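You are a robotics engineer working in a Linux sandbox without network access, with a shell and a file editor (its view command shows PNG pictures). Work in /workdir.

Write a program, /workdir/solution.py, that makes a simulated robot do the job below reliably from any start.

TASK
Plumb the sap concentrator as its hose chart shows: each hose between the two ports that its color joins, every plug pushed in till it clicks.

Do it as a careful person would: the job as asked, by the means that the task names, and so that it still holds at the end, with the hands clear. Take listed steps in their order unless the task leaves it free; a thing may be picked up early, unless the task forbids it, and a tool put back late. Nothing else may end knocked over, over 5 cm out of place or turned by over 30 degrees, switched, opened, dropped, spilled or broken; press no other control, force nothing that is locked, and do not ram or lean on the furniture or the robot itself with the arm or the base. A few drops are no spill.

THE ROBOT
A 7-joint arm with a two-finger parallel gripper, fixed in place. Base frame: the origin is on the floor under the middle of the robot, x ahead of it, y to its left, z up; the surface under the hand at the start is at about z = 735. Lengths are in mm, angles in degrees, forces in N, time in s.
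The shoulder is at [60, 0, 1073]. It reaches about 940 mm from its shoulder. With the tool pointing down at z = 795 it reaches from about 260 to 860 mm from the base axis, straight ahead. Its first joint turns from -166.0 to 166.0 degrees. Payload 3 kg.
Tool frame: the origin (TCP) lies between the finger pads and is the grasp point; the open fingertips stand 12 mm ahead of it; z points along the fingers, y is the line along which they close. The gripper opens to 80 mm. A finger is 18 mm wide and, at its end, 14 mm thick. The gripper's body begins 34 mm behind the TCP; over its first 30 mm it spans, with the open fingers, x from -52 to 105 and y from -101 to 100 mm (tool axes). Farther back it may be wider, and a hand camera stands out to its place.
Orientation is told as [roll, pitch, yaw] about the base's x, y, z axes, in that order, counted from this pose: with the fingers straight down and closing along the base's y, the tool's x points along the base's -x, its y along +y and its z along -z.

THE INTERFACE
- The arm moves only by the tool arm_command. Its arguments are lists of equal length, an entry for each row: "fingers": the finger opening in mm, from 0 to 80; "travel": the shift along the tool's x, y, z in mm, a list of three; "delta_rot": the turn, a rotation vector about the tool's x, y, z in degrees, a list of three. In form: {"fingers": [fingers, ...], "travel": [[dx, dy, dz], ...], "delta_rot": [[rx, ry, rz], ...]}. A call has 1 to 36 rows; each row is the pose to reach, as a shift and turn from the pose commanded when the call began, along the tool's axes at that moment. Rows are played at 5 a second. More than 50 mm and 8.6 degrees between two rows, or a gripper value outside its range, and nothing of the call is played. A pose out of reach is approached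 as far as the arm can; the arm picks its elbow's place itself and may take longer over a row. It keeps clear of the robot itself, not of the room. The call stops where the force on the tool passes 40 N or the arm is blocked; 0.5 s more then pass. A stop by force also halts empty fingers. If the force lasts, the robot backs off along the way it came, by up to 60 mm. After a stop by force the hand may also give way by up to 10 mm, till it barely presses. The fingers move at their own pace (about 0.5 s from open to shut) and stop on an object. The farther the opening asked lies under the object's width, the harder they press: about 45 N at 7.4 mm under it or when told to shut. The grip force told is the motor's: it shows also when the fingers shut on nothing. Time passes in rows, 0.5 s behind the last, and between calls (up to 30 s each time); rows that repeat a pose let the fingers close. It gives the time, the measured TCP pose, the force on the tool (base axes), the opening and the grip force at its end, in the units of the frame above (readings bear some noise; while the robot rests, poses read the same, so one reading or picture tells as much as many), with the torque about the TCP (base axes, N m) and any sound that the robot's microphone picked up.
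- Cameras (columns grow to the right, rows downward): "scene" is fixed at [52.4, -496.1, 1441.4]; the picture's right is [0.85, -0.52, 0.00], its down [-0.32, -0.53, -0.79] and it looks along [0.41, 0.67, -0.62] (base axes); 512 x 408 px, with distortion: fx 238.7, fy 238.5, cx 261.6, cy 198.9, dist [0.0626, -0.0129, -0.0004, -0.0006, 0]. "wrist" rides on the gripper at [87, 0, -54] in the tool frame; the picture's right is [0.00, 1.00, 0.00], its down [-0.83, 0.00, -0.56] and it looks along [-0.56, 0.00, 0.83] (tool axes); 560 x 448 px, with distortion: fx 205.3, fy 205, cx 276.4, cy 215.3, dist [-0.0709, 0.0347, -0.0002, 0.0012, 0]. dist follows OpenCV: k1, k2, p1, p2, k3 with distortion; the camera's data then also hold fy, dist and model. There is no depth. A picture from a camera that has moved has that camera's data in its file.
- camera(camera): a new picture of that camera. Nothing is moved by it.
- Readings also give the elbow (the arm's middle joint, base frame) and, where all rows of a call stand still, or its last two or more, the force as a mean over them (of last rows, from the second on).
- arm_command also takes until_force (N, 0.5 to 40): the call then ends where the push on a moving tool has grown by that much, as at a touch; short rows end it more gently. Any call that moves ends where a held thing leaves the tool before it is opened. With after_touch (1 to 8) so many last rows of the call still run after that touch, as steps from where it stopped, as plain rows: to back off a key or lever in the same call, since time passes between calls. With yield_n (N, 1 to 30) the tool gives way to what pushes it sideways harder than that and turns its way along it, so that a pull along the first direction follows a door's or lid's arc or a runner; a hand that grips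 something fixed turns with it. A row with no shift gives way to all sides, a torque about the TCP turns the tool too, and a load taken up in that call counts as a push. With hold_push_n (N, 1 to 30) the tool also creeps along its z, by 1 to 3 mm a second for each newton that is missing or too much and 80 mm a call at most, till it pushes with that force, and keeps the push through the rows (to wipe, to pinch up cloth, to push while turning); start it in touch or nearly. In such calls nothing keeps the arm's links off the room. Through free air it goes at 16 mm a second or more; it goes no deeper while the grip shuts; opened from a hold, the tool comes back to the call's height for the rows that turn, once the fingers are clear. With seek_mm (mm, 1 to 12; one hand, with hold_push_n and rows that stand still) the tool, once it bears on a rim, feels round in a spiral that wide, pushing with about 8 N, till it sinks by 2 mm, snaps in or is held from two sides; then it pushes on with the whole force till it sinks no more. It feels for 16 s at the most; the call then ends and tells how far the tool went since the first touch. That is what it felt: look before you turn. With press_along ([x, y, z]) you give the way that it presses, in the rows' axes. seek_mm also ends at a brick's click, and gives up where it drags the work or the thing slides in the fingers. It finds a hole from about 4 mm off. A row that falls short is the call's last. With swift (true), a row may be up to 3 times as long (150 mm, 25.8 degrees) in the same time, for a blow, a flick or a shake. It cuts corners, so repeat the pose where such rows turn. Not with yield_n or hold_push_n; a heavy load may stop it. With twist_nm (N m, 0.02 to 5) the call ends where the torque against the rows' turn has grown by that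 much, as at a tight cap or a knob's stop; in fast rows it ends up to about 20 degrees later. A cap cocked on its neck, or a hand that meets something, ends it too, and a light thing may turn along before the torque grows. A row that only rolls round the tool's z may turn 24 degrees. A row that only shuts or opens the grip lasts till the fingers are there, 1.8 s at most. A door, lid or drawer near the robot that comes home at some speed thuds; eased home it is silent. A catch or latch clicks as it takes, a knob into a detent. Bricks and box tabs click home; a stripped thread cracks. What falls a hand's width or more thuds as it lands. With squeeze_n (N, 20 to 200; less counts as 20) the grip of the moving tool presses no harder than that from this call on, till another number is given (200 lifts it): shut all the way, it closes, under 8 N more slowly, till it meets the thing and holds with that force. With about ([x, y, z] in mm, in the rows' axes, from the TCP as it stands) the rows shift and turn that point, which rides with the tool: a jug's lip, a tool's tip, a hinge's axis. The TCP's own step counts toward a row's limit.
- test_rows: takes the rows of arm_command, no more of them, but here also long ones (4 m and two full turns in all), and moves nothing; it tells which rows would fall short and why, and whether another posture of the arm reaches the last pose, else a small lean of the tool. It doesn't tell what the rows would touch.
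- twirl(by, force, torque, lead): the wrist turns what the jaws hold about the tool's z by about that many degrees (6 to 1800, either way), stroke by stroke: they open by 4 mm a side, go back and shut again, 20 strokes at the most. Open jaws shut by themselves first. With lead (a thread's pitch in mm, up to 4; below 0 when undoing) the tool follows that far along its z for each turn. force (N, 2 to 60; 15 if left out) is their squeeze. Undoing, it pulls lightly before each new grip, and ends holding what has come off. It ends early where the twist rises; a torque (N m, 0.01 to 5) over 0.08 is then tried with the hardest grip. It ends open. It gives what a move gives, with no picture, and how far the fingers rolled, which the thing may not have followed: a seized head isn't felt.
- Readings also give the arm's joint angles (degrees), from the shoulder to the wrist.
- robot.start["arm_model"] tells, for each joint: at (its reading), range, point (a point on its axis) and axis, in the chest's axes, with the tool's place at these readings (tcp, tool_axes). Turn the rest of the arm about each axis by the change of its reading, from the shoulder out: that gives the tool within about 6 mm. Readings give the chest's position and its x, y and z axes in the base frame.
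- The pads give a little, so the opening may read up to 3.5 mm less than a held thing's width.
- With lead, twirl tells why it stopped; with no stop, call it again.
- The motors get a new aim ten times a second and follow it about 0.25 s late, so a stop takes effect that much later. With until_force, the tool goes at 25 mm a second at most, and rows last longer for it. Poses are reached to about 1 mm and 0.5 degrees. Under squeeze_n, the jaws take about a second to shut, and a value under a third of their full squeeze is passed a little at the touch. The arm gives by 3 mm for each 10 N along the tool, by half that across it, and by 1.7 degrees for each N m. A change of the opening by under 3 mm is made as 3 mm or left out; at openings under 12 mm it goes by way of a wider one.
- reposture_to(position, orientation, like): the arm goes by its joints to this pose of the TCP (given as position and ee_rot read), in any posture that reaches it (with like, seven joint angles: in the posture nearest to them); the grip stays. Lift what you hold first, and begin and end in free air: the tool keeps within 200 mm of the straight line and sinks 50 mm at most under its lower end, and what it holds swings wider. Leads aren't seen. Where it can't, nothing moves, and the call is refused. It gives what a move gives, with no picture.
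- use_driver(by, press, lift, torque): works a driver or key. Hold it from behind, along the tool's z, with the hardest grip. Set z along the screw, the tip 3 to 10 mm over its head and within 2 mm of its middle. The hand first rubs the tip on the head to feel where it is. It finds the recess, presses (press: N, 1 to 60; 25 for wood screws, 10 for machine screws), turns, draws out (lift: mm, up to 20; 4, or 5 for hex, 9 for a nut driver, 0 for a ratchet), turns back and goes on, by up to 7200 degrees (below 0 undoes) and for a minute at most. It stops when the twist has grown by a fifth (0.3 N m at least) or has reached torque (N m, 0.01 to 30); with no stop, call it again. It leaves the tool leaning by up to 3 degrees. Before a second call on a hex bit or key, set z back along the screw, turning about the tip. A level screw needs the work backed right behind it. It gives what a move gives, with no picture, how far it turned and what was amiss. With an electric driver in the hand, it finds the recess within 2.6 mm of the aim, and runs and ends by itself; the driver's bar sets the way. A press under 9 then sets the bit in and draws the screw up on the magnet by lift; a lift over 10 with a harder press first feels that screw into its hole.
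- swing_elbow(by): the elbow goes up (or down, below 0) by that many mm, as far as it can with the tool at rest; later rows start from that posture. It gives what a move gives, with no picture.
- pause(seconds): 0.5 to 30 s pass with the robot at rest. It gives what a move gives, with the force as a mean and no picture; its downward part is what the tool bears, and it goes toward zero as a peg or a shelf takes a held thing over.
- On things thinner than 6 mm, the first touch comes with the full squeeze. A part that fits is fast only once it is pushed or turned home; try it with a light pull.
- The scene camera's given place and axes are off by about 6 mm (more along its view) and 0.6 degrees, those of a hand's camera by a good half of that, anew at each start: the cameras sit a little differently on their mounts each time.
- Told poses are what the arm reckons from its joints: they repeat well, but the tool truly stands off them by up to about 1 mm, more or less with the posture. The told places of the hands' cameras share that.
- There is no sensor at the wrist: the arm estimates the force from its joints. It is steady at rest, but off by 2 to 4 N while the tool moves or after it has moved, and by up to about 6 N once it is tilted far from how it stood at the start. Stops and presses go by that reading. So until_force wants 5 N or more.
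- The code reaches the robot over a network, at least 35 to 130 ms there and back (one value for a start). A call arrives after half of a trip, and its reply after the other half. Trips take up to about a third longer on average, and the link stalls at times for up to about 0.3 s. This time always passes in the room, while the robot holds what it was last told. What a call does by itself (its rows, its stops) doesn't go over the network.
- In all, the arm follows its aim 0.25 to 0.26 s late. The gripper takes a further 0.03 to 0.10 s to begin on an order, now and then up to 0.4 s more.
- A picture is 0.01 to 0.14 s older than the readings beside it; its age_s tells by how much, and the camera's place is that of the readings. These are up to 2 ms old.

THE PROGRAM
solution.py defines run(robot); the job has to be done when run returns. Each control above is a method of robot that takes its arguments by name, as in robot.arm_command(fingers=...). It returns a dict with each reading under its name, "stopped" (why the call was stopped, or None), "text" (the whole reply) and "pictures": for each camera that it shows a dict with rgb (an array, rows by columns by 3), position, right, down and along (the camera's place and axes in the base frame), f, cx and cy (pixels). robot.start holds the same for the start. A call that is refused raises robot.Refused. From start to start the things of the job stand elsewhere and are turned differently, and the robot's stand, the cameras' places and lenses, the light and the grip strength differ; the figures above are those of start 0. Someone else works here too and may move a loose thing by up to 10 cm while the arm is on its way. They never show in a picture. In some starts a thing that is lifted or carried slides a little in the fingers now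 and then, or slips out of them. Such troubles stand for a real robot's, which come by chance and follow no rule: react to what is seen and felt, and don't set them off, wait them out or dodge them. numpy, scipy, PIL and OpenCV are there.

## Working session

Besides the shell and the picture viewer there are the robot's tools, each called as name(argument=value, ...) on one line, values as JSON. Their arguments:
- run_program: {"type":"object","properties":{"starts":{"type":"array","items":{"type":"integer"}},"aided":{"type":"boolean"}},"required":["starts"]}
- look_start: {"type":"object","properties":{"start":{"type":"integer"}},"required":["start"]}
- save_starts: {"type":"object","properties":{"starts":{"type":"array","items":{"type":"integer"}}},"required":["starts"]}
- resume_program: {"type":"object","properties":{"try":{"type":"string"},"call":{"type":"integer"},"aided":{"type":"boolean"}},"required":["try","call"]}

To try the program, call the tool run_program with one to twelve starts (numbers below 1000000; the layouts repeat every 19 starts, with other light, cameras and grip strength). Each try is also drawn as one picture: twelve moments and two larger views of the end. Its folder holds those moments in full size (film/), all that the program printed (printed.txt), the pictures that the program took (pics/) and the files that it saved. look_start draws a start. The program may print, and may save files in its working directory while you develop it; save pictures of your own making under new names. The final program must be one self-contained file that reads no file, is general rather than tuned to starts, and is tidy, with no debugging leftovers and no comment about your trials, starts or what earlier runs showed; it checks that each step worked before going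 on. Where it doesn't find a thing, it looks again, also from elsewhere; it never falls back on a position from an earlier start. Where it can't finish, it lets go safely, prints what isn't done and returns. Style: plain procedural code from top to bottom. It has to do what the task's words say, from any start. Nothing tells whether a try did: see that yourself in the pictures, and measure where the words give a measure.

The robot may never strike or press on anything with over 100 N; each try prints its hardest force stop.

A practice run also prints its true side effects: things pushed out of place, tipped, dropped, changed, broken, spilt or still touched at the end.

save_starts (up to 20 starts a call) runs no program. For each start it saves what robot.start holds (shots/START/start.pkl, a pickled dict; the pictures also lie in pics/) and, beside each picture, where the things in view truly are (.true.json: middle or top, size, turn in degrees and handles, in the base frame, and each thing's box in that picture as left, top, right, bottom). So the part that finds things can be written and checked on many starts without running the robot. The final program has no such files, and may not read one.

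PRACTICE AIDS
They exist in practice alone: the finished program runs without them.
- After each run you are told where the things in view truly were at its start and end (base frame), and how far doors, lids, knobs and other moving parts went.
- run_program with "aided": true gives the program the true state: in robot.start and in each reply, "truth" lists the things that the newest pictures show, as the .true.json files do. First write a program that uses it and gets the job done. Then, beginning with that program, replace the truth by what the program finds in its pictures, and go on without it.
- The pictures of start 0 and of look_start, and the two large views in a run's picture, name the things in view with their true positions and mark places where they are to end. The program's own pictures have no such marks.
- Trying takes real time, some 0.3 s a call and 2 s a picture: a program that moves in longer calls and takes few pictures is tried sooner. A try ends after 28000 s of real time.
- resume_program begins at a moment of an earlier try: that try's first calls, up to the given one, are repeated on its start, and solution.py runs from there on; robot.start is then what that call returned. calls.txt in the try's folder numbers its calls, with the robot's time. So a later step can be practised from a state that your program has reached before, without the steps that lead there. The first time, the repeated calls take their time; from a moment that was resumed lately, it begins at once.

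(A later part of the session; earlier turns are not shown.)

run_program(starts=[1,18,5], aided=true)

```text
start 1: the program ran to its end; ended at 423 s after 289 calls; force stops 2, the hardest at 44 N; side effects: none; picture: runs/018_start1/film.png
truly, at the start (base frame, mm): white hose middle [238.0, 668.0, 785.0]; white hose plug middle [152.0, 734.0, 743.0], turned -85.0 degrees; white hose plug middle [283.0, 583.0, 766.0], turned -32.0 degrees; yellow hose middle [407.0, 574.0, 751.0]; yellow hose plug middle [324.0, 541.0, 766.0], turned -45.0 degrees; yellow hose plug middle [375.0, 491.0, 766.0], turned -45.0 degrees; green hose middle [498.0, 483.0, 751.0]; green hose plug middle [414.0, 451.0, 766.0], turned -45.0 degrees; green hose plug middle [465.0, 400.0, 766.0], turned -45.0 degrees; blue hose middle [588.0, 393.0, 751.0]; blue hose plug middle [505.0, 360.0, 766.0], turned -45.0 degrees; blue hose plug middle [556.0, 309.0, 766.0], turned -45.0 degrees; red hose middle [679.0, 302.0, 751.0]; red hose plug middle [595.0, 270.0, 766.0], turned -45.0 degrees; red hose plug middle [646.0, 219.0, 766.0], turned -45.0 degrees; hose rest middle [436.0, 422.0, 748.0], turned -45.0 degrees
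truly, at the end (base frame, mm): white hose middle [213.0, 700.0, 796.0]; white hose plug middle [127.0, 728.0, 746.0], turned 114.0 degrees; white hose plug middle [235.0, 634.0, 766.0], turned -47.0 degrees; yellow hose middle [409.0, 574.0, 751.0]; yellow hose plug middle [325.0, 542.0, 766.0], turned -46.0 degrees; yellow hose plug middle [376.0, 491.0, 766.0], turned -46.0 degrees; green hose middle [499.0, 483.0, 751.0]; green hose plug middle [415.0, 451.0, 766.0], turned -46.0 degrees; green hose plug middle [465.0, 400.0, 766.0], turned -46.0 degrees; blue hose middle [589.0, 392.0, 751.0]; blue hose plug middle [505.0, 360.0, 766.0], turned -46.0 degrees; blue hose plug middle [555.0, 309.0, 766.0], turned -46.0 degrees; red hose middle [678.0, 302.0, 751.0]; red hose plug middle [595.0, 269.0, 766.0], turned -45.0 degrees; red hose plug middle [646.0, 218.0, 766.0], turned -45.0 degrees; hose rest middle [437.0, 422.0, 748.0], turned -45.0 degrees
 -0.4]  tilt 90 [-22.   5.  17.]
   119 [-270.   67.   86.] 16.3 [-1.5, -0.6, 0.4]  tilt 56 [-21.   6.  16.]
   122 [-270.   58.   33.] 15.8 [9.5, 17.2, 9.4]  tilt 55 [-22.   5.  15.]
   124 [-271.   42.   37.] 15.6 [0.2, 5.1, 10.6]  tilt 53 [-21.   5.  16.]
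   126 [-270.   29.   36.] 15.6 [-2.3, 3.6, 3.5]  tilt 55 [-21.   5.  16.]
   128 [-270.   24.   34.] 15.6 [-2.3, 1.3, 1.7]  tilt 59 [-20.   4.  16.]
   130 [-270.   25.   34.] 15.6 [-2.9, 1.4, 1.8]  tilt 63 [-21.   5.  16.]
134 held s0.36 [-4.8 -0.9 -0.1] p6 true [-18.  -0. -10.] t63 t=187.1 uvh=[-2.629e+02 -2.000e-01  8.530e+01] w=15.6 F=[-2.6, 0.9, -0.6]  stops so far: 1, the hardest at 44 N
142 port 0 False d37.8 t=212.7 uvh=[-271.5    9.3   12.8] w=15.6 F=[-0.6, -1.6, 4.3] stopped in row 5: the force on the tool passed its limit at 43 N (the readings are from after the stop); the commanded pose is now the measured one stops so far: 2, the hardest at 44 N stopped in ro
176 loose white s0.66 uvh [-333.  -78.  -17.] tilt 88 top 118 barb 27 el 9 t=251.5 uvh=[-326.9 -101.9   84.4] w=79.9 F=[-1.8, 0.8, -1.6]  stops so far: 2, the hardest at 44 N
176 plan 138 pinch 69 slant -76 [-4.    0.    6.75] 24.0 wall (-270, 19, -90) t=251.5 uvh=[-326.9 -101.9   84.4] w=79.9 F=[-1.8, 0.8, -1.6]  stops so far: 2, the hardest at 44 N
176 plan 138 pinch 69 slant -76 [-4.    0.    6.75] 24.0 wall (-270, 19, -90) t=251.5 uvh=[-326.9 -101.9   84.4] w=79.9 F=[-1.8, 0.8, -1.6]  stops so far: 2, the hardest at 44 N
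   183 [-352.  -50.   10.] 31.2 [-2.5, 0.4, 2.0] the force on the tool changed by tilt 89 [-30. -14.  35.]
219 loose white s0.67 uvh [-345.  -75.  -17.] tilt 88 top 117 barb 27 el 5 t=308.4 uvh=[-344.   -94.4   84.6] w=79.7 F=[-1.7, 0.2, 1.2]  stops so far: 2, the hardest at 44 N
219 plan 131 pinch 61 slant -76 [-4.    0.    6.75] 24.0 wall (-270, 19, -90) t=308.4 uvh=[-344.   -94.4   84.6] w=79.7 F=[-1.7, 0.2, 1.2]  stops so far: 2, the hardest at 44 N
219 plan 131 pinch 61 slant -76 [-4.    0.    6.75] 24.0 wall (-270, 19, -90) t=308.4 uvh=[-344.   -94.4   84.6] w=79.7 F=[-1.7, 0.2, 1.2]  stops so far: 2, the hardest at 44 N
   225 [-365.  -48.   10.] 30.7 [-1.5, 0.6, 1.6] the force on the tool changed by tilt 90 [-27.   6.  34.]
261 loose white s0.68 uvh [-339.  -67.  -17.] tilt 88 top 119 barb 29 el 10 t=363.9 uvh=[-336.5  -90.5   84.8] w=79.9 F=[0.6, 1.5, 0.5]  stops so far: 2, the hardest at 44 N
288 end {} t=422.9 uvh=[-280.6   99.9  139.1] w=79.9 F=[-1.7, -0.3, -1.4]  stops so far: 2, the hardest at 44 N

start 18: the program ran to its end; ended at 140 s after 100 calls; force stops 1, the hardest at 40 N; side effects: none; picture: runs/018_start18/film.png
truly, at the start (base frame, mm): white hose middle [629.0, -211.0, 751.0]; white hose plug middle [597.0, -127.0, 766.0], turned -135.0 degrees; white hose plug middle [546.0, -178.0, 766.0], turned -135.0 degrees; yellow hose middle [539.0, -301.0, 751.0]; yellow hose plug middle [506.0, -218.0, 766.0], turned -135.0 degrees; yellow hose plug middle [455.0, -269.0, 766.0], turned -135.0 degrees; green hose middle [448.0, -392.0, 751.0]; green hose plug middle [416.0, -308.0, 766.0], turned -135.0 degrees; green hose plug middle [365.0, -359.0, 766.0], turned -135.0 degrees; blue hose middle [358.0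, -482.0, 751.0]; blue hose plug middle [325.0, -399.0, 766.0], turned -135.0 degrees; blue hose plug middle [274.0, -450.0, 766.0], turned -135.0 degrees; red hose middle [207.0, -607.0, 756.0]; red hose plug middle [235.0, -490.0, 766.0], turned -144.0 degrees; red hose plug middle [87.0, -640.0, 745.0], turned -126.0 degrees; hose rest middle [387.0, -330.0, 748.0], turned -135.0 degrees
truly, at the end (base frame, mm): yellow hose middle [533.0, -297.0, 751.0]; green hose middle [439.0, -384.0, 751.0]; green hose plug middle [357.0, -348.0, 766.0], turned -137.0 degrees; blue hose middle [345.0, -470.0, 751.0]; blue hose plug middle [315.0, -386.0, 766.0], turned -137.0 degrees; blue hose plug middle [262.0, -435.0, 766.0], turned -137.0 degrees; red hose middle [265.0, -476.0, 762.0]; red hose plug middle [249.0, -386.0, 766.0], turned -97.0 degrees; red hose plug middle [162.0, -472.0, 766.0], turned -97.0 degrees; hose rest middle [380.0, -320.0, 748.0], turned -137.0 degrees
14 wwyyggbbr t=16.8 uvh=[-309.1   78.   159.5] w=80.0 F=[2.1, 0.6, -0.7]  
32 loose red s0.94 uvh [431.  69. -18.] tilt 86 top -114 barb 155 el 5 t=36.1 uvh=[428.6  57.2  86.2] w=80.0 F=[1.8, 0.2, 0.0]  
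32 plan 130 pinch 62 slant -74 [-4.    0.    6.75] 24.0 wall (270, -68, 90) t=36.1 uvh=[428.6  57.2  86.2] w=80.0 F=[1.8, 0.2, 0.0]  
32 plan 130 pinch 62 slant -74 [-4.    0.    6.75] 24.0 wall (270, -68, 90) t=36.1 uvh=[428.6  57.2  86.2] w=80.0 F=[1.8, 0.2, 0.0]  
   39 [424.  46. -11.] 15.8 [1.6, -0.5, -0.3]  tilt 83 [-23.   5.  10.]
   42 [ 270. -114.   85.] 15.8 [0.4, -3.3, -0.2]  tilt 48 [-23.   5.  11.]
   45 [ 270. -101.   26.] 15.8 [-3.8, 5.9, 2.6]  tilt 36 [-21.   5.  16.]
   47 [270. -94.  31.] 15.9 [-7.0, 11.1, 4.5]  tilt 26 [-20.   5.  17.]
   49 [271. -79.  34.] 15.9 [-1.3, 3.7, -0.2]  tilt 2 [-13.   4.  24.]
   51 [270. -76.  34.] 15.6 [-4.2, 3.3, -0.6]  tilt 8 [-5.  5. 25.]
   53 [270. -76.  33.] 15.6 [-5.0, 3.7, 2.4]  tilt 9 [-2.  5. 25.]
57 held s0.57 [ 1.9  1.  -0.1] p-6 true [ 3. -0. -1.] t8 t=71.2 uvh=[ 2.628e+02 -2.000e-01  8.490e+01] w=15.6 F=[1.5, -0.3, -0.5]  
71 pick red s0.55 yaw 4 h4 t=96.5 uvh=[218.3  45.1  80.3] w=30.6 F=[2.5, -1.7, 1.1]  stops so far: 1, the hardest at 40 N
80 held s0.77 [ 8.  -0.5 -0. ] p0 true [3. 0. 5.] t1 t=109.0 uvh=[138.7  -0.   85.7] w=15.8 F=[2.8, -0.4, -0.5]  stops so far: 1, the hardest at 40 N
85 missed t=115.1 uvh=[134.1   5.3  44.9] w=15.8 F=[2.2, -1.4, 2.0] stopped in row 2: the force on the tool changed by as much as was asked; the commanded pose now lies on the row's line, as far along as the tool got stops so far: 1, the hardest at 40 N stopped in row 2
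99 end {9: 'red', 7: 'red'} t=139.5 uvh=[279.7  99.8 140.6] w=80.0 F=[1.8, -0.9, -0.9]  stops so far: 1, the hardest at 40 N

start 5: the program ran to its end; ended at 174 s after 128 calls; force stops 0; side effects: none; picture: runs/018_start5/film.png
truly, at the start (base frame, mm): white hose middle [281.0, 771.0, 751.0]; white hose plug middle [198.0, 738.0, 766.0], turned -45.0 degrees; white hose plug middle [249.0, 687.0, 766.0], turned -45.0 degrees; yellow hose middle [372.0, 680.0, 751.0]; yellow hose plug middle [288.0, 648.0, 766.0], turned -45.0 degrees; yellow hose plug middle [339.0, 597.0, 766.0], turned -45.0 degrees; green hose middle [462.0, 590.0, 751.0]; green hose plug middle [379.0, 557.0, 766.0], turned -45.0 degrees; green hose plug middle [430.0, 506.0, 766.0], turned -45.0 degrees; blue hose middle [553.0, 499.0, 751.0]; blue hose plug middle [469.0, 467.0, 766.0], turned -45.0 degrees; blue hose plug middle [520.0, 416.0, 766.0], turned -45.0 degrees; red hose middle [627.0, 342.0, 759.0]; red hose plug middle [561.0, 376.0, 766.0], turned -52.0 degrees; red hose plug middle [619.0, 283.0, 743.0], turned 96.0 degrees
truly, at the end (base frame, mm): white hose middle [281.0, 771.0, 751.0]; white hose plug middle [196.0, 739.0, 766.0], turned -46.0 degrees; white hose plug middle [247.0, 688.0, 766.0], turned -46.0 degrees; yellow hose middle [371.0, 680.0, 751.0]; yellow hose plug middle [287.0, 648.0, 766.0], turned -46.0 degrees; yellow hose plug middle [338.0, 598.0, 766.0], turned -46.0 degrees; green hose middle [462.0, 590.0, 751.0]; green hose plug middle [377.0, 558.0, 766.0], turned -46.0 degrees; green hose plug middle [428.0, 507.0, 766.0], turned -46.0 degrees; blue hose middle [552.0, 499.0, 751.0]; blue hose plug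 middle [468.0, 467.0, 766.0], turned -46.0 degrees; blue hose plug middle [519.0, 417.0, 766.0], turned -47.0 degrees; red hose middle [530.0, 393.0, 783.0]; red hose plug middle [459.0, 389.0, 766.0], turned -32.0 degrees; red hose plug middle [538.0, 300.0, 766.0], turned 79.0 degrees; hose rest middle [399.0, 530.0, 748.0], turned -45.0 degrees
15 wwyyggbbr t=18.8 uvh=[-306.    77.8  159.3] w=80.0 F=[0.1, 0.0, 0.0]  out of reach, approached as far as the arm can: row 1 (row 1: the arm is stretched; short by 4.0 mm and 0.0 degrees)
33 loose red s0.59 uvh [327.  43. -18.] tilt 86 top 37 barb -53 el -4 t=37.9 uvh=[332.3  42.7  85.2] w=80.0 F=[-0.8, 0.3, -0.2]  
75 loose red s0.73 uvh [396.  73. -18.] tilt 91 top 50 barb -40 el 0 t=91.8 uvh=[399.8  73.9  85.5] w=79.5 F=[-0.8, -0.2, 0.2]  
75 plan 129 pinch 58 slant -91 [-4.   0.   5.5] 24.0 wall (368, 80, 180) t=91.8 uvh=[399.8  73.9  85.5] w=79.5 F=[-0.8, -0.2, 0.2]  
75 plan 129 pinch 58 slant -91 [-4.   0.   5.5] 24.0 wall (368, 80, 180) t=91.8 uvh=[399.8  73.9  85.5] w=79.5 F=[-0.8, -0.2, 0.2]  
   81 [407.  93. -13.] 15.9 [0.2, 0.4, 0.4]  tilt 90 [-25.   4.   4.]
   84 [418.  80.  85.] 15.8 [0.3, -1.0, 1.2]  tilt 60 [-25.   4.   4.]
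   87 [406.  80.  23.] 15.8 [7.6, -5.6, 2.5]  tilt 46 [-24.   4.  10.]
   89 [395.  79.  32.] 15.8 [7.1, -6.2, 3.2]  tilt 27 [-21.   4.  16.]
   91 [381.  80.  36.] 15.9 [3.1, -6.0, 3.0]  tilt 8 [-14.   4.  23.]
   93 [377.  80.  35.] 15.8 [3.6, -3.9, 2.1]  tilt 1 [-7.  5. 26.]
   95 [378.  80.  34.] 15.8 [5.5, -5.0, 0.3]  tilt 0 [-3.  5. 26.]
127 end {9: 'red', 7: 'red'} t=174.1 uvh=[280.  100.3 139.2] w=79.5 F=[0.0, 0.3, 0.2]
```

```bash
cd /workdir; ls work work/src; wc -l work/src/*.py; ls runs | tail -20
```

```text
work:
a1.py
a10.py
a11.py
a12.py
a13.py
a2.py
a3.py
a4.py
a5.py
a6.py
a7.py
a8.py
a9.py
base.py
cal.pkl
cal0.pkl
calls.py
debug.py
dev.py
draw.py
e1.py
e10.py
e2.py
e3.py
e4.py
e5.py
e6.py
e7.py
e8.py
e9.py
exp.py
exp2.py
g.png
g2.png
geo.py
grid.py
logs.py
m0.png
m12.png
m16.png
m4.png
m8.png
mk.sh
mkcal.py
mont.py
sheet.py
shots.py
src

work/src:
00_head.py
10_motion.py
20_camera.py
30_panel.py
40_plugs.py
50_survey.py
60_hand.py
70_loose.py
80_job.py
   52 work/src/00_head.py
  104 work/src/10_motion.py
   55 work/src/20_camera.py
  101 work/src/30_panel.py
  152 work/src/40_plugs.py
   68 work/src/50_survey.py
  158 work/src/60_hand.py
  187 work/src/70_loose.py
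  129 work/src/80_job.py
 1006 total
013_start19
013_start25
013_start26
013_start27
013_start28
013_start30
014_start26
015_start19
016_start22
016_start29
016_start30
016_start31
016_start32
017_start14
017_start2
017_start4
017_start5
018_start1
018_start18
018_start5
```

```bash
cd /workdir/work/src; cat 00_head.py 10_motion.py 20_camera.py 30_panel.py
```

```text
"""Plumb the sap concentrator as its hose chart shows.

Lengths are in mm, angles in degrees, forces in N. In the panel's frame u runs along the
row of ports as the chart is read, and v leads away from the robot, toward the chart.
"""
from itertools import product
from types import SimpleNamespace

import cv2
import numpy as np
from scipy.ndimage import map_coordinates
from scipy.optimize import least_squares
from scipy.spatial.transform import Rotation

UP = np.array([0.0, 0.0, 1.0])
TOOL_DOWN = np.diag([-1.0, 1.0, -1.0])

TABLE_Z = 735.0
PANEL_HEIGHT = 26.0
PORT_U = np.array([-263, -201, -147, -85, -31, 31, 85, 139, 201, 263], float)
RING_RADII = (4.8, 10.0)
CHART_ROW = (460.0, 210.0)
CHART_LEAN = 15.0
COLOURS = ("white", "yellow", "green", "blue", "red")
REST_SIZE = (624.0, 36.0)
SLOT_U = np.array([-292, -220, -164, -92, -36, 36, 92, 164, 220, 292], float)

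# A plug's frame has its origin at the foot of the body, z up the body and y along the hose barb.
# Each part is a cylinder: start, end, radius and how its ends look.
PLUG_BODY = (np.array([0.0, 0.0, 0.0]), np.array([0.0, 0.0, 30.0]), 8.5, "flat")
PLUG_BARB = (np.array([0.0, 9.0, 12.0]), np.array([0.0, 25.0, 12.0]), 4.0, "hidden")
PLUG_PIN = (np.array([0.0, 0.0, 0.0]), np.array([0.0, 0.0, -16.3]), 3.7, "round")
PIN_LENGTH = 20.0

# How the tool stands to an upright plug: camera opposite the barb, fingers on the flats beside it.
HOLD = np.array([[0.0, -1.0, 0.0], [-1.0, 0.0, 0.0], [0.0, 0.0, -1.0]])
GRIP_HEIGHT = 21.0
TRAVEL_HEIGHT = 85.0
OPENING = 31.0
WRIST_LIMIT = 158.0
# Hoses leave their ports slanting toward the slots already emptied, off the plugs still to be taken.
BARB_BEARING = 128.0

# Poses from which the work area is looked over: u, v, height above the panel, yaw and pitch.
LOOKOUTS = ((0, 65, 240, 0, 25), (310, 80, 160, 0, 12), (140, 40, 100, -40, 0),
            (0, 70, 100, 0, 0), (-140, 40, 100, 40, 0), (-310, 80, 160, 0, 12))
CHART_VIEWS = ((0, 20, 420, 0, -20), (0, 60, 400, 0, -25), (-90, 20, 420, -12, -20), (90, 20, 420, 12, -20))
# Upright faces that a plug can be righted against: u, v and the bearing into the face.
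WALLS = ([(u, -68, 90) for u in range(-270, 271, 30)] + [(u, 19, -90) for u in range(-270, 271, 30)]
         + [(side * 368, v, 90 + side * 90) for side in (-1, 1) for v in range(-10, 171, 30)])


# ---------------------------------------------------------------- moving

def unit(vector):
    return vector / max(np.linalg.norm(vector), 1e-9)


def heading(degrees):
    return np.array([np.cos(np.radians(degrees)), np.sin(np.radians(degrees)), 0.0])


def bearing(vector):
    return np.degrees(np.arctan2(vector[1], vector[0]))


def wrap(degrees):
    return (degrees + 180.0) % 360.0 - 180.0


def turn(vector):
    return Rotation.from_rotvec(vector, degrees=True).as_matrix()


def turn_between(axes, other):
    return Rotation.from_matrix(axes.T @ other).as_rotvec(degrees=True)


def tool_axes(yaw, pitch=0.0, roll=0.0):
    return Rotation.from_euler("xyz", [roll, pitch, yaw], degrees=True).as_matrix() @ TOOL_DOWN


def wrist_angle(place, axes):
    """About how far the arm's last joint stands from the middle of its range at a pose."""
    return wrap(bearing(place) - bearing(-axes[:, 0]) + 45)


def yaw_change(pose, other):
    return wrap(bearing(other[0]) - bearing(pose[0])) + wrist_angle(*pose) - wrist_angle(*other)


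def take_reading(job, reply):
    job.reply = reply
    job.clicked = job.clicked or "snap" in str(reply.get("heard"))
    job.at = np.array(reply["position"], float)
    job.axes = tool_axes(*reply["ee_rot"][::-1])


def reset_aim(job):
    job.aim, job.aim_axes = job.at.copy(), job.axes.copy()


def follow(job, poses, **options):
    """Play a list of poses (place, axes) as rows. Returns False if the arm was stopped or fell short."""
    for first in range(0, len(poses), 36):
        rows = poses[first:first + 36]
        take_reading(job, job.robot.arm_command(
            fingers=[job.fingers] * len(rows),
            travel=[(job.aim_axes.T @ (place - job.aim)).tolist() for place, _ in rows],
            delta_rot=[turn_between(job.aim_axes, axes).tolist() for _, axes in rows], **options))
        if job.reply["stopped"] or "out of reach" in job.reply["text"]:
            reset_aim(job)
            return False
        job.aim, job.aim_axes = rows[-1]
    return True


def straight(job, to, axes, step):
    shift, spin = to - job.aim, turn_between(job.aim_axes, axes)
    count = int(max(1, np.ceil(np.linalg.norm(shift) / step), np.ceil(np.linalg.norm(spin) / 7.5)))
    return [(job.aim + shift * part, job.aim_axes @ turn(spin * part)) for part in np.arange(1, count + 1) / count]


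def move(job, to=None, axes=None, fingers=None, step=40.0, within=2.0, **options):
    """Go straight to a pose and trim what the reading is off by. Returns False if that failed."""
    to = job.aim if to is None else np.asarray(to, float)
    axes = job.aim_axes if axes is None else axes
    job.fingers = job.fingers if fingers is None else float(fingers)
    for _ in range(3):
        if not follow(job, straight(job, to, axes, step) + [(to, axes)], **options):
            return False
        twist = np.linalg.norm(turn_between(job.axes, axes))
        if np.linalg.norm(job.at - to) <= within and twist <= max(within / 3, 0.4):
            break
        reset_aim(job)
    return True


def stand(job, rows, fingers=None, **options):
    """Rows that stay in place: to work the fingers, or to push by force."""
    job.fingers = job.fingers if fingers is None else float(fingers)
    follow(job, [(job.aim, job.aim_axes)] * rows, **options)
    if "hold_push_n" in options:
        reset_aim(job)


def repose(job, u, v, level, yaw, pitch):
    """Go to a pose over the panel with the elbow up, whatever posture the arm has drifted into."""
    to, yaw = on_panel(job.panel, u, v, level), job.panel.yaw + 90 + yaw
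    like = [bearing(to), 10, 0, 120, 0, 50 + pitch, wrap(bearing(to) - yaw)]
    try:
        take_reading(job, job.robot.reposture_to(position=to.tolist(), orientation=[0, pitch, wrap(yaw)], like=like))
        reset_aim(job)
    except job.robot.Refused:
        move(job, to, tool_axes(yaw, pitch))

# ---------------------------------------------------------------- cameras

def view_of(picture, mount=np.zeros(6)):
    """A picture with its camera's pose, corrected by the mount's shift and turn."""
    told = np.array([picture["right"], picture["down"], picture["along"]], float)
    return SimpleNamespace(
        picture=picture, rgb=picture["rgb"], layers={}, place=np.array(picture["position"]) + mount[:3] @ told,
        axes=turn(mount[3:]) @ told, dist=np.array(picture["dist"], float),
        focal=np.array([picture["f"], picture["fy"]]), middle=np.array([picture["cx"], picture["cy"]]))


def look(job):
    return view_of(job.robot.camera(camera="wrist")["pictures"]["wrist"], job.mount)


def project(view, points):
    local = (np.asarray(points, float) - view.place) @ view.axes.T
    depth = np.maximum(local[..., 2], 1e-3)
    x, y = local[..., 0] / depth, local[..., 1] / depth
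    k1, k2, p1, p2, k3 = view.dist
    r2 = np.minimum(x * x + y * y, 4.0)
    gain = 1 + r2 * (k1 + r2 * (k2 + r2 * k3))
    flat = np.stack([x * gain + 2 * p1 * x * y + p2 * (r2 + 2 * x * x),
                     y * gain + 2 * p2 * x * y + p1 * (r2 + 2 * y * y)], -1)
    return np.where((r2 < 4.0)[..., None], flat * view.focal + view.middle, -1e4)


def in_sight(view, points):
    """Whether points fall into the part of the hand camera's picture that the hand leaves free."""
    pixels = project(view, points)
    return ((pixels > 3) & (pixels < [view.rgb.shape[1] - 4, 0.62 * len(view.rgb)])).all(-1)


def plane_grid(origin, across, along, half_across, half_along, step):
    """Points on a plane: columns follow `across`, rows follow `along`."""
    columns = np.arange(-round(half_across / step), round(half_across / step) + 1) * step
    rows = np.arange(-round(half_along / step), round(half_along / step) + 1) * step
    return origin + columns[None, :, None] * across + rows[:, None, None] * along


def sample(view, grid, image=None):
    pixels = project(view, grid).astype(np.float32)
    return cv2.remap(view.rgb if image is None else image, pixels[..., 0], pixels[..., 1], cv2.INTER_LINEAR)


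def colour_masks(rgb):
    hue, sat, val = np.moveaxis(cv2.cvtColor(rgb, cv2.COLOR_RGB2HSV).astype(int), -1, 0)
    hue, lit = 2 * hue, val > 50
    return {"red": lit & (sat > 130) & ((hue < 10) | (hue > 340)),
            "yellow": lit & (sat > 130) & (hue > 38) & (hue < 65),
            "green": lit & (sat > 100) & (hue > 95) & (hue < 160),
            "blue": lit & (sat > 120) & (hue > 200) & (hue < 240),
            "panel": (sat > 30) & (val < 170) & (hue > 100) & (hue < 190)}


# ---------------------------------------------------------------- the port panel

def guess_panel(views):
    """Rough middle and direction of the port row: a green strip with coloured hoses behind it."""
    step = 5.0
    grid = plane_grid((TABLE_Z + 20) * UP, heading(0), heading(90), 1000, 1000, step)
    size, mid = len(grid), len(grid) // 2
    maps = {}
    for view in views:
        for name, mask in colour_masks(sample(view, grid)).items():
            maps[name] = np.maximum(maps.get(name, 0), mask.astype(np.float32))
    best = (-1.0, None, None)
    for yaw in range(-180, 180, 4):
        matrix = cv2.getRotationMatrix2D((mid, mid), yaw, 1)
        turned = {name: cv2.warpAffine(mask, matrix, (size, size)) for name, mask in maps.items()}
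        score = 2 * np.roll(cv2.blur(turned["panel"], (116, 12)), 4, 0)
        for name, u in (("yellow", -128), ("green", 0), ("blue", 128), ("red", 256)):
            share = np.roll(cv2.blur(turned[name], (20, 24)), (-24, -round(u / step)), (0, 1))
            score += np.minimum(share / 0.1, 1) * (share < 0.6)
        score[:mid + 50] = score[:, :mid - 80] = score[:, mid + 80:] = 0
        row, column = np.unravel_index(score.argmax(), score.shape)
        if score.max() > best[0]:
            middle = step * ((column - mid) * heading(yaw) + (row - mid) * heading(yaw + 90))
            best = (score.max(), middle + (TABLE_Z + PANEL_HEIGHT) * UP, float(yaw))
    return best[1:]


def panel_at(middle, yaw):
    u, v = heading(yaw), heading(yaw + 90)
    return SimpleNamespace(middle=middle, yaw=yaw, u=u, v=v, ports=middle + PORT_U[:, None] * u)


def on_panel(panel, u, v, height):
    return panel.middle + u * panel.u + v * panel.v + height * UP


def ring_match(view, grid, step):
    """How much each place of a level grid looks like a port's ring, with the places."""
    half = round(13 / step)
    radius = np.hypot(*np.mgrid[-half:half + 1, -half:half + 1]) * step
    ring = ((radius > RING_RADII[0]) & (radius < RING_RADII[1])).astype(np.float32)
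    grey = sample(view, grid, view.rgb.mean(2).astype(np.float32))
    match = cv2.matchTemplate(grey, cv2.GaussianBlur(ring, (0, 0), max(0.8, 0.7 / step)), cv2.TM_CCOEFF_NORMED)
    return np.nan_to_num(match), grid[half:-half, half:-half]


def find_port_row(view, middle, yaw):
    """The row of ten rings near a guess, or None."""
    step = 1.5
    match, places = ring_match(view, plane_grid(middle, heading(yaw), heading(yaw + 90), 440, 180, step), step)
    match = cv2.GaussianBlur(cv2.dilate(np.clip(match, 0, 1) ** 2, np.ones((3, 3))), (0, 0), 1)
    best = (0.0, None, None)
    for scale in np.arange(0.96, 1.041, 0.01):
        for skew in np.arange(-20, 20.1, 0.5):
            shifts = np.rint(scale * PORT_U[:, None] * heading(skew)[1::-1] / step).astype(int)
            score = sum(np.roll(match, tuple(-shift), (0, 1)) for shift in shifts) / len(shifts)
            if score.max() > best[0]:
                best = (score.max(), places[np.unravel_index(score.argmax(), score.shape)], yaw + skew)
    return panel_at(*best[1:]) if best[0] > 0.3 else None


def peak_offset(before, peak, after):
    return (before - after) / (2 * min(before + after - 2 * peak, -1e-9))


def find_ring(view, near, reach):
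    """The middle of the ring within `reach` of a place, or None."""
    step = 0.5
    match, places = ring_match(view, plane_grid(near, heading(0), heading(90), 13 + reach, 13 + reach, step), step)
    row, column = np.unravel_index(match.argmax(), match.shape)
    if match.max() < 0.85 or min(row, column) == 0 or max(row, column) == len(match) - 1:
        return None
    return places[row, column] + step * np.array([peak_offset(*match[row, column - 1:column + 2]),
                                                  peak_offset(*match[row - 1:row + 2, column]), 0])


def calibrate(job, pictures):
    """Fit the panel's pose and the hand camera's mount to the rings seen from several sides."""
    fit = np.r_[job.mount, job.panel.middle, job.panel.yaw]
    for reach in (12, 4):
        seen = []
        for picture in pictures:
            view = view_of(picture, fit[:6])
            rings = {k: find_ring(view, port, reach) for k, port in enumerate(panel_at(fit[6:9], fit[9]).ports)}
            found = [k for k in rings if rings[k] is not None]
            if found:
                seen.append((picture, found, project(view, [rings[k] for k in found])))
        if len(seen) < 3:
            return False

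        def misfit(x):
            ports = panel_at(x[6:9], x[9]).ports
            errors = [(project(view_of(picture, x[:6]), ports[found]) - pixels).ravel() for picture, found, pixels in seen]
            return np.concatenate(errors + [x[:3] / 10, x[3:6], [(x[8] - TABLE_Z - PANEL_HEIGHT) / 1.5]])

        result = least_squares(misfit, fit, loss="soft_l1", f_scale=0.4)
        fit = result.x
    job.mount, job.panel = fit[:6], panel_at(fit[6:9], fit[9])
    return len(result.fun) > 40 and np.median(np.abs(result.fun)) < 0.5
```

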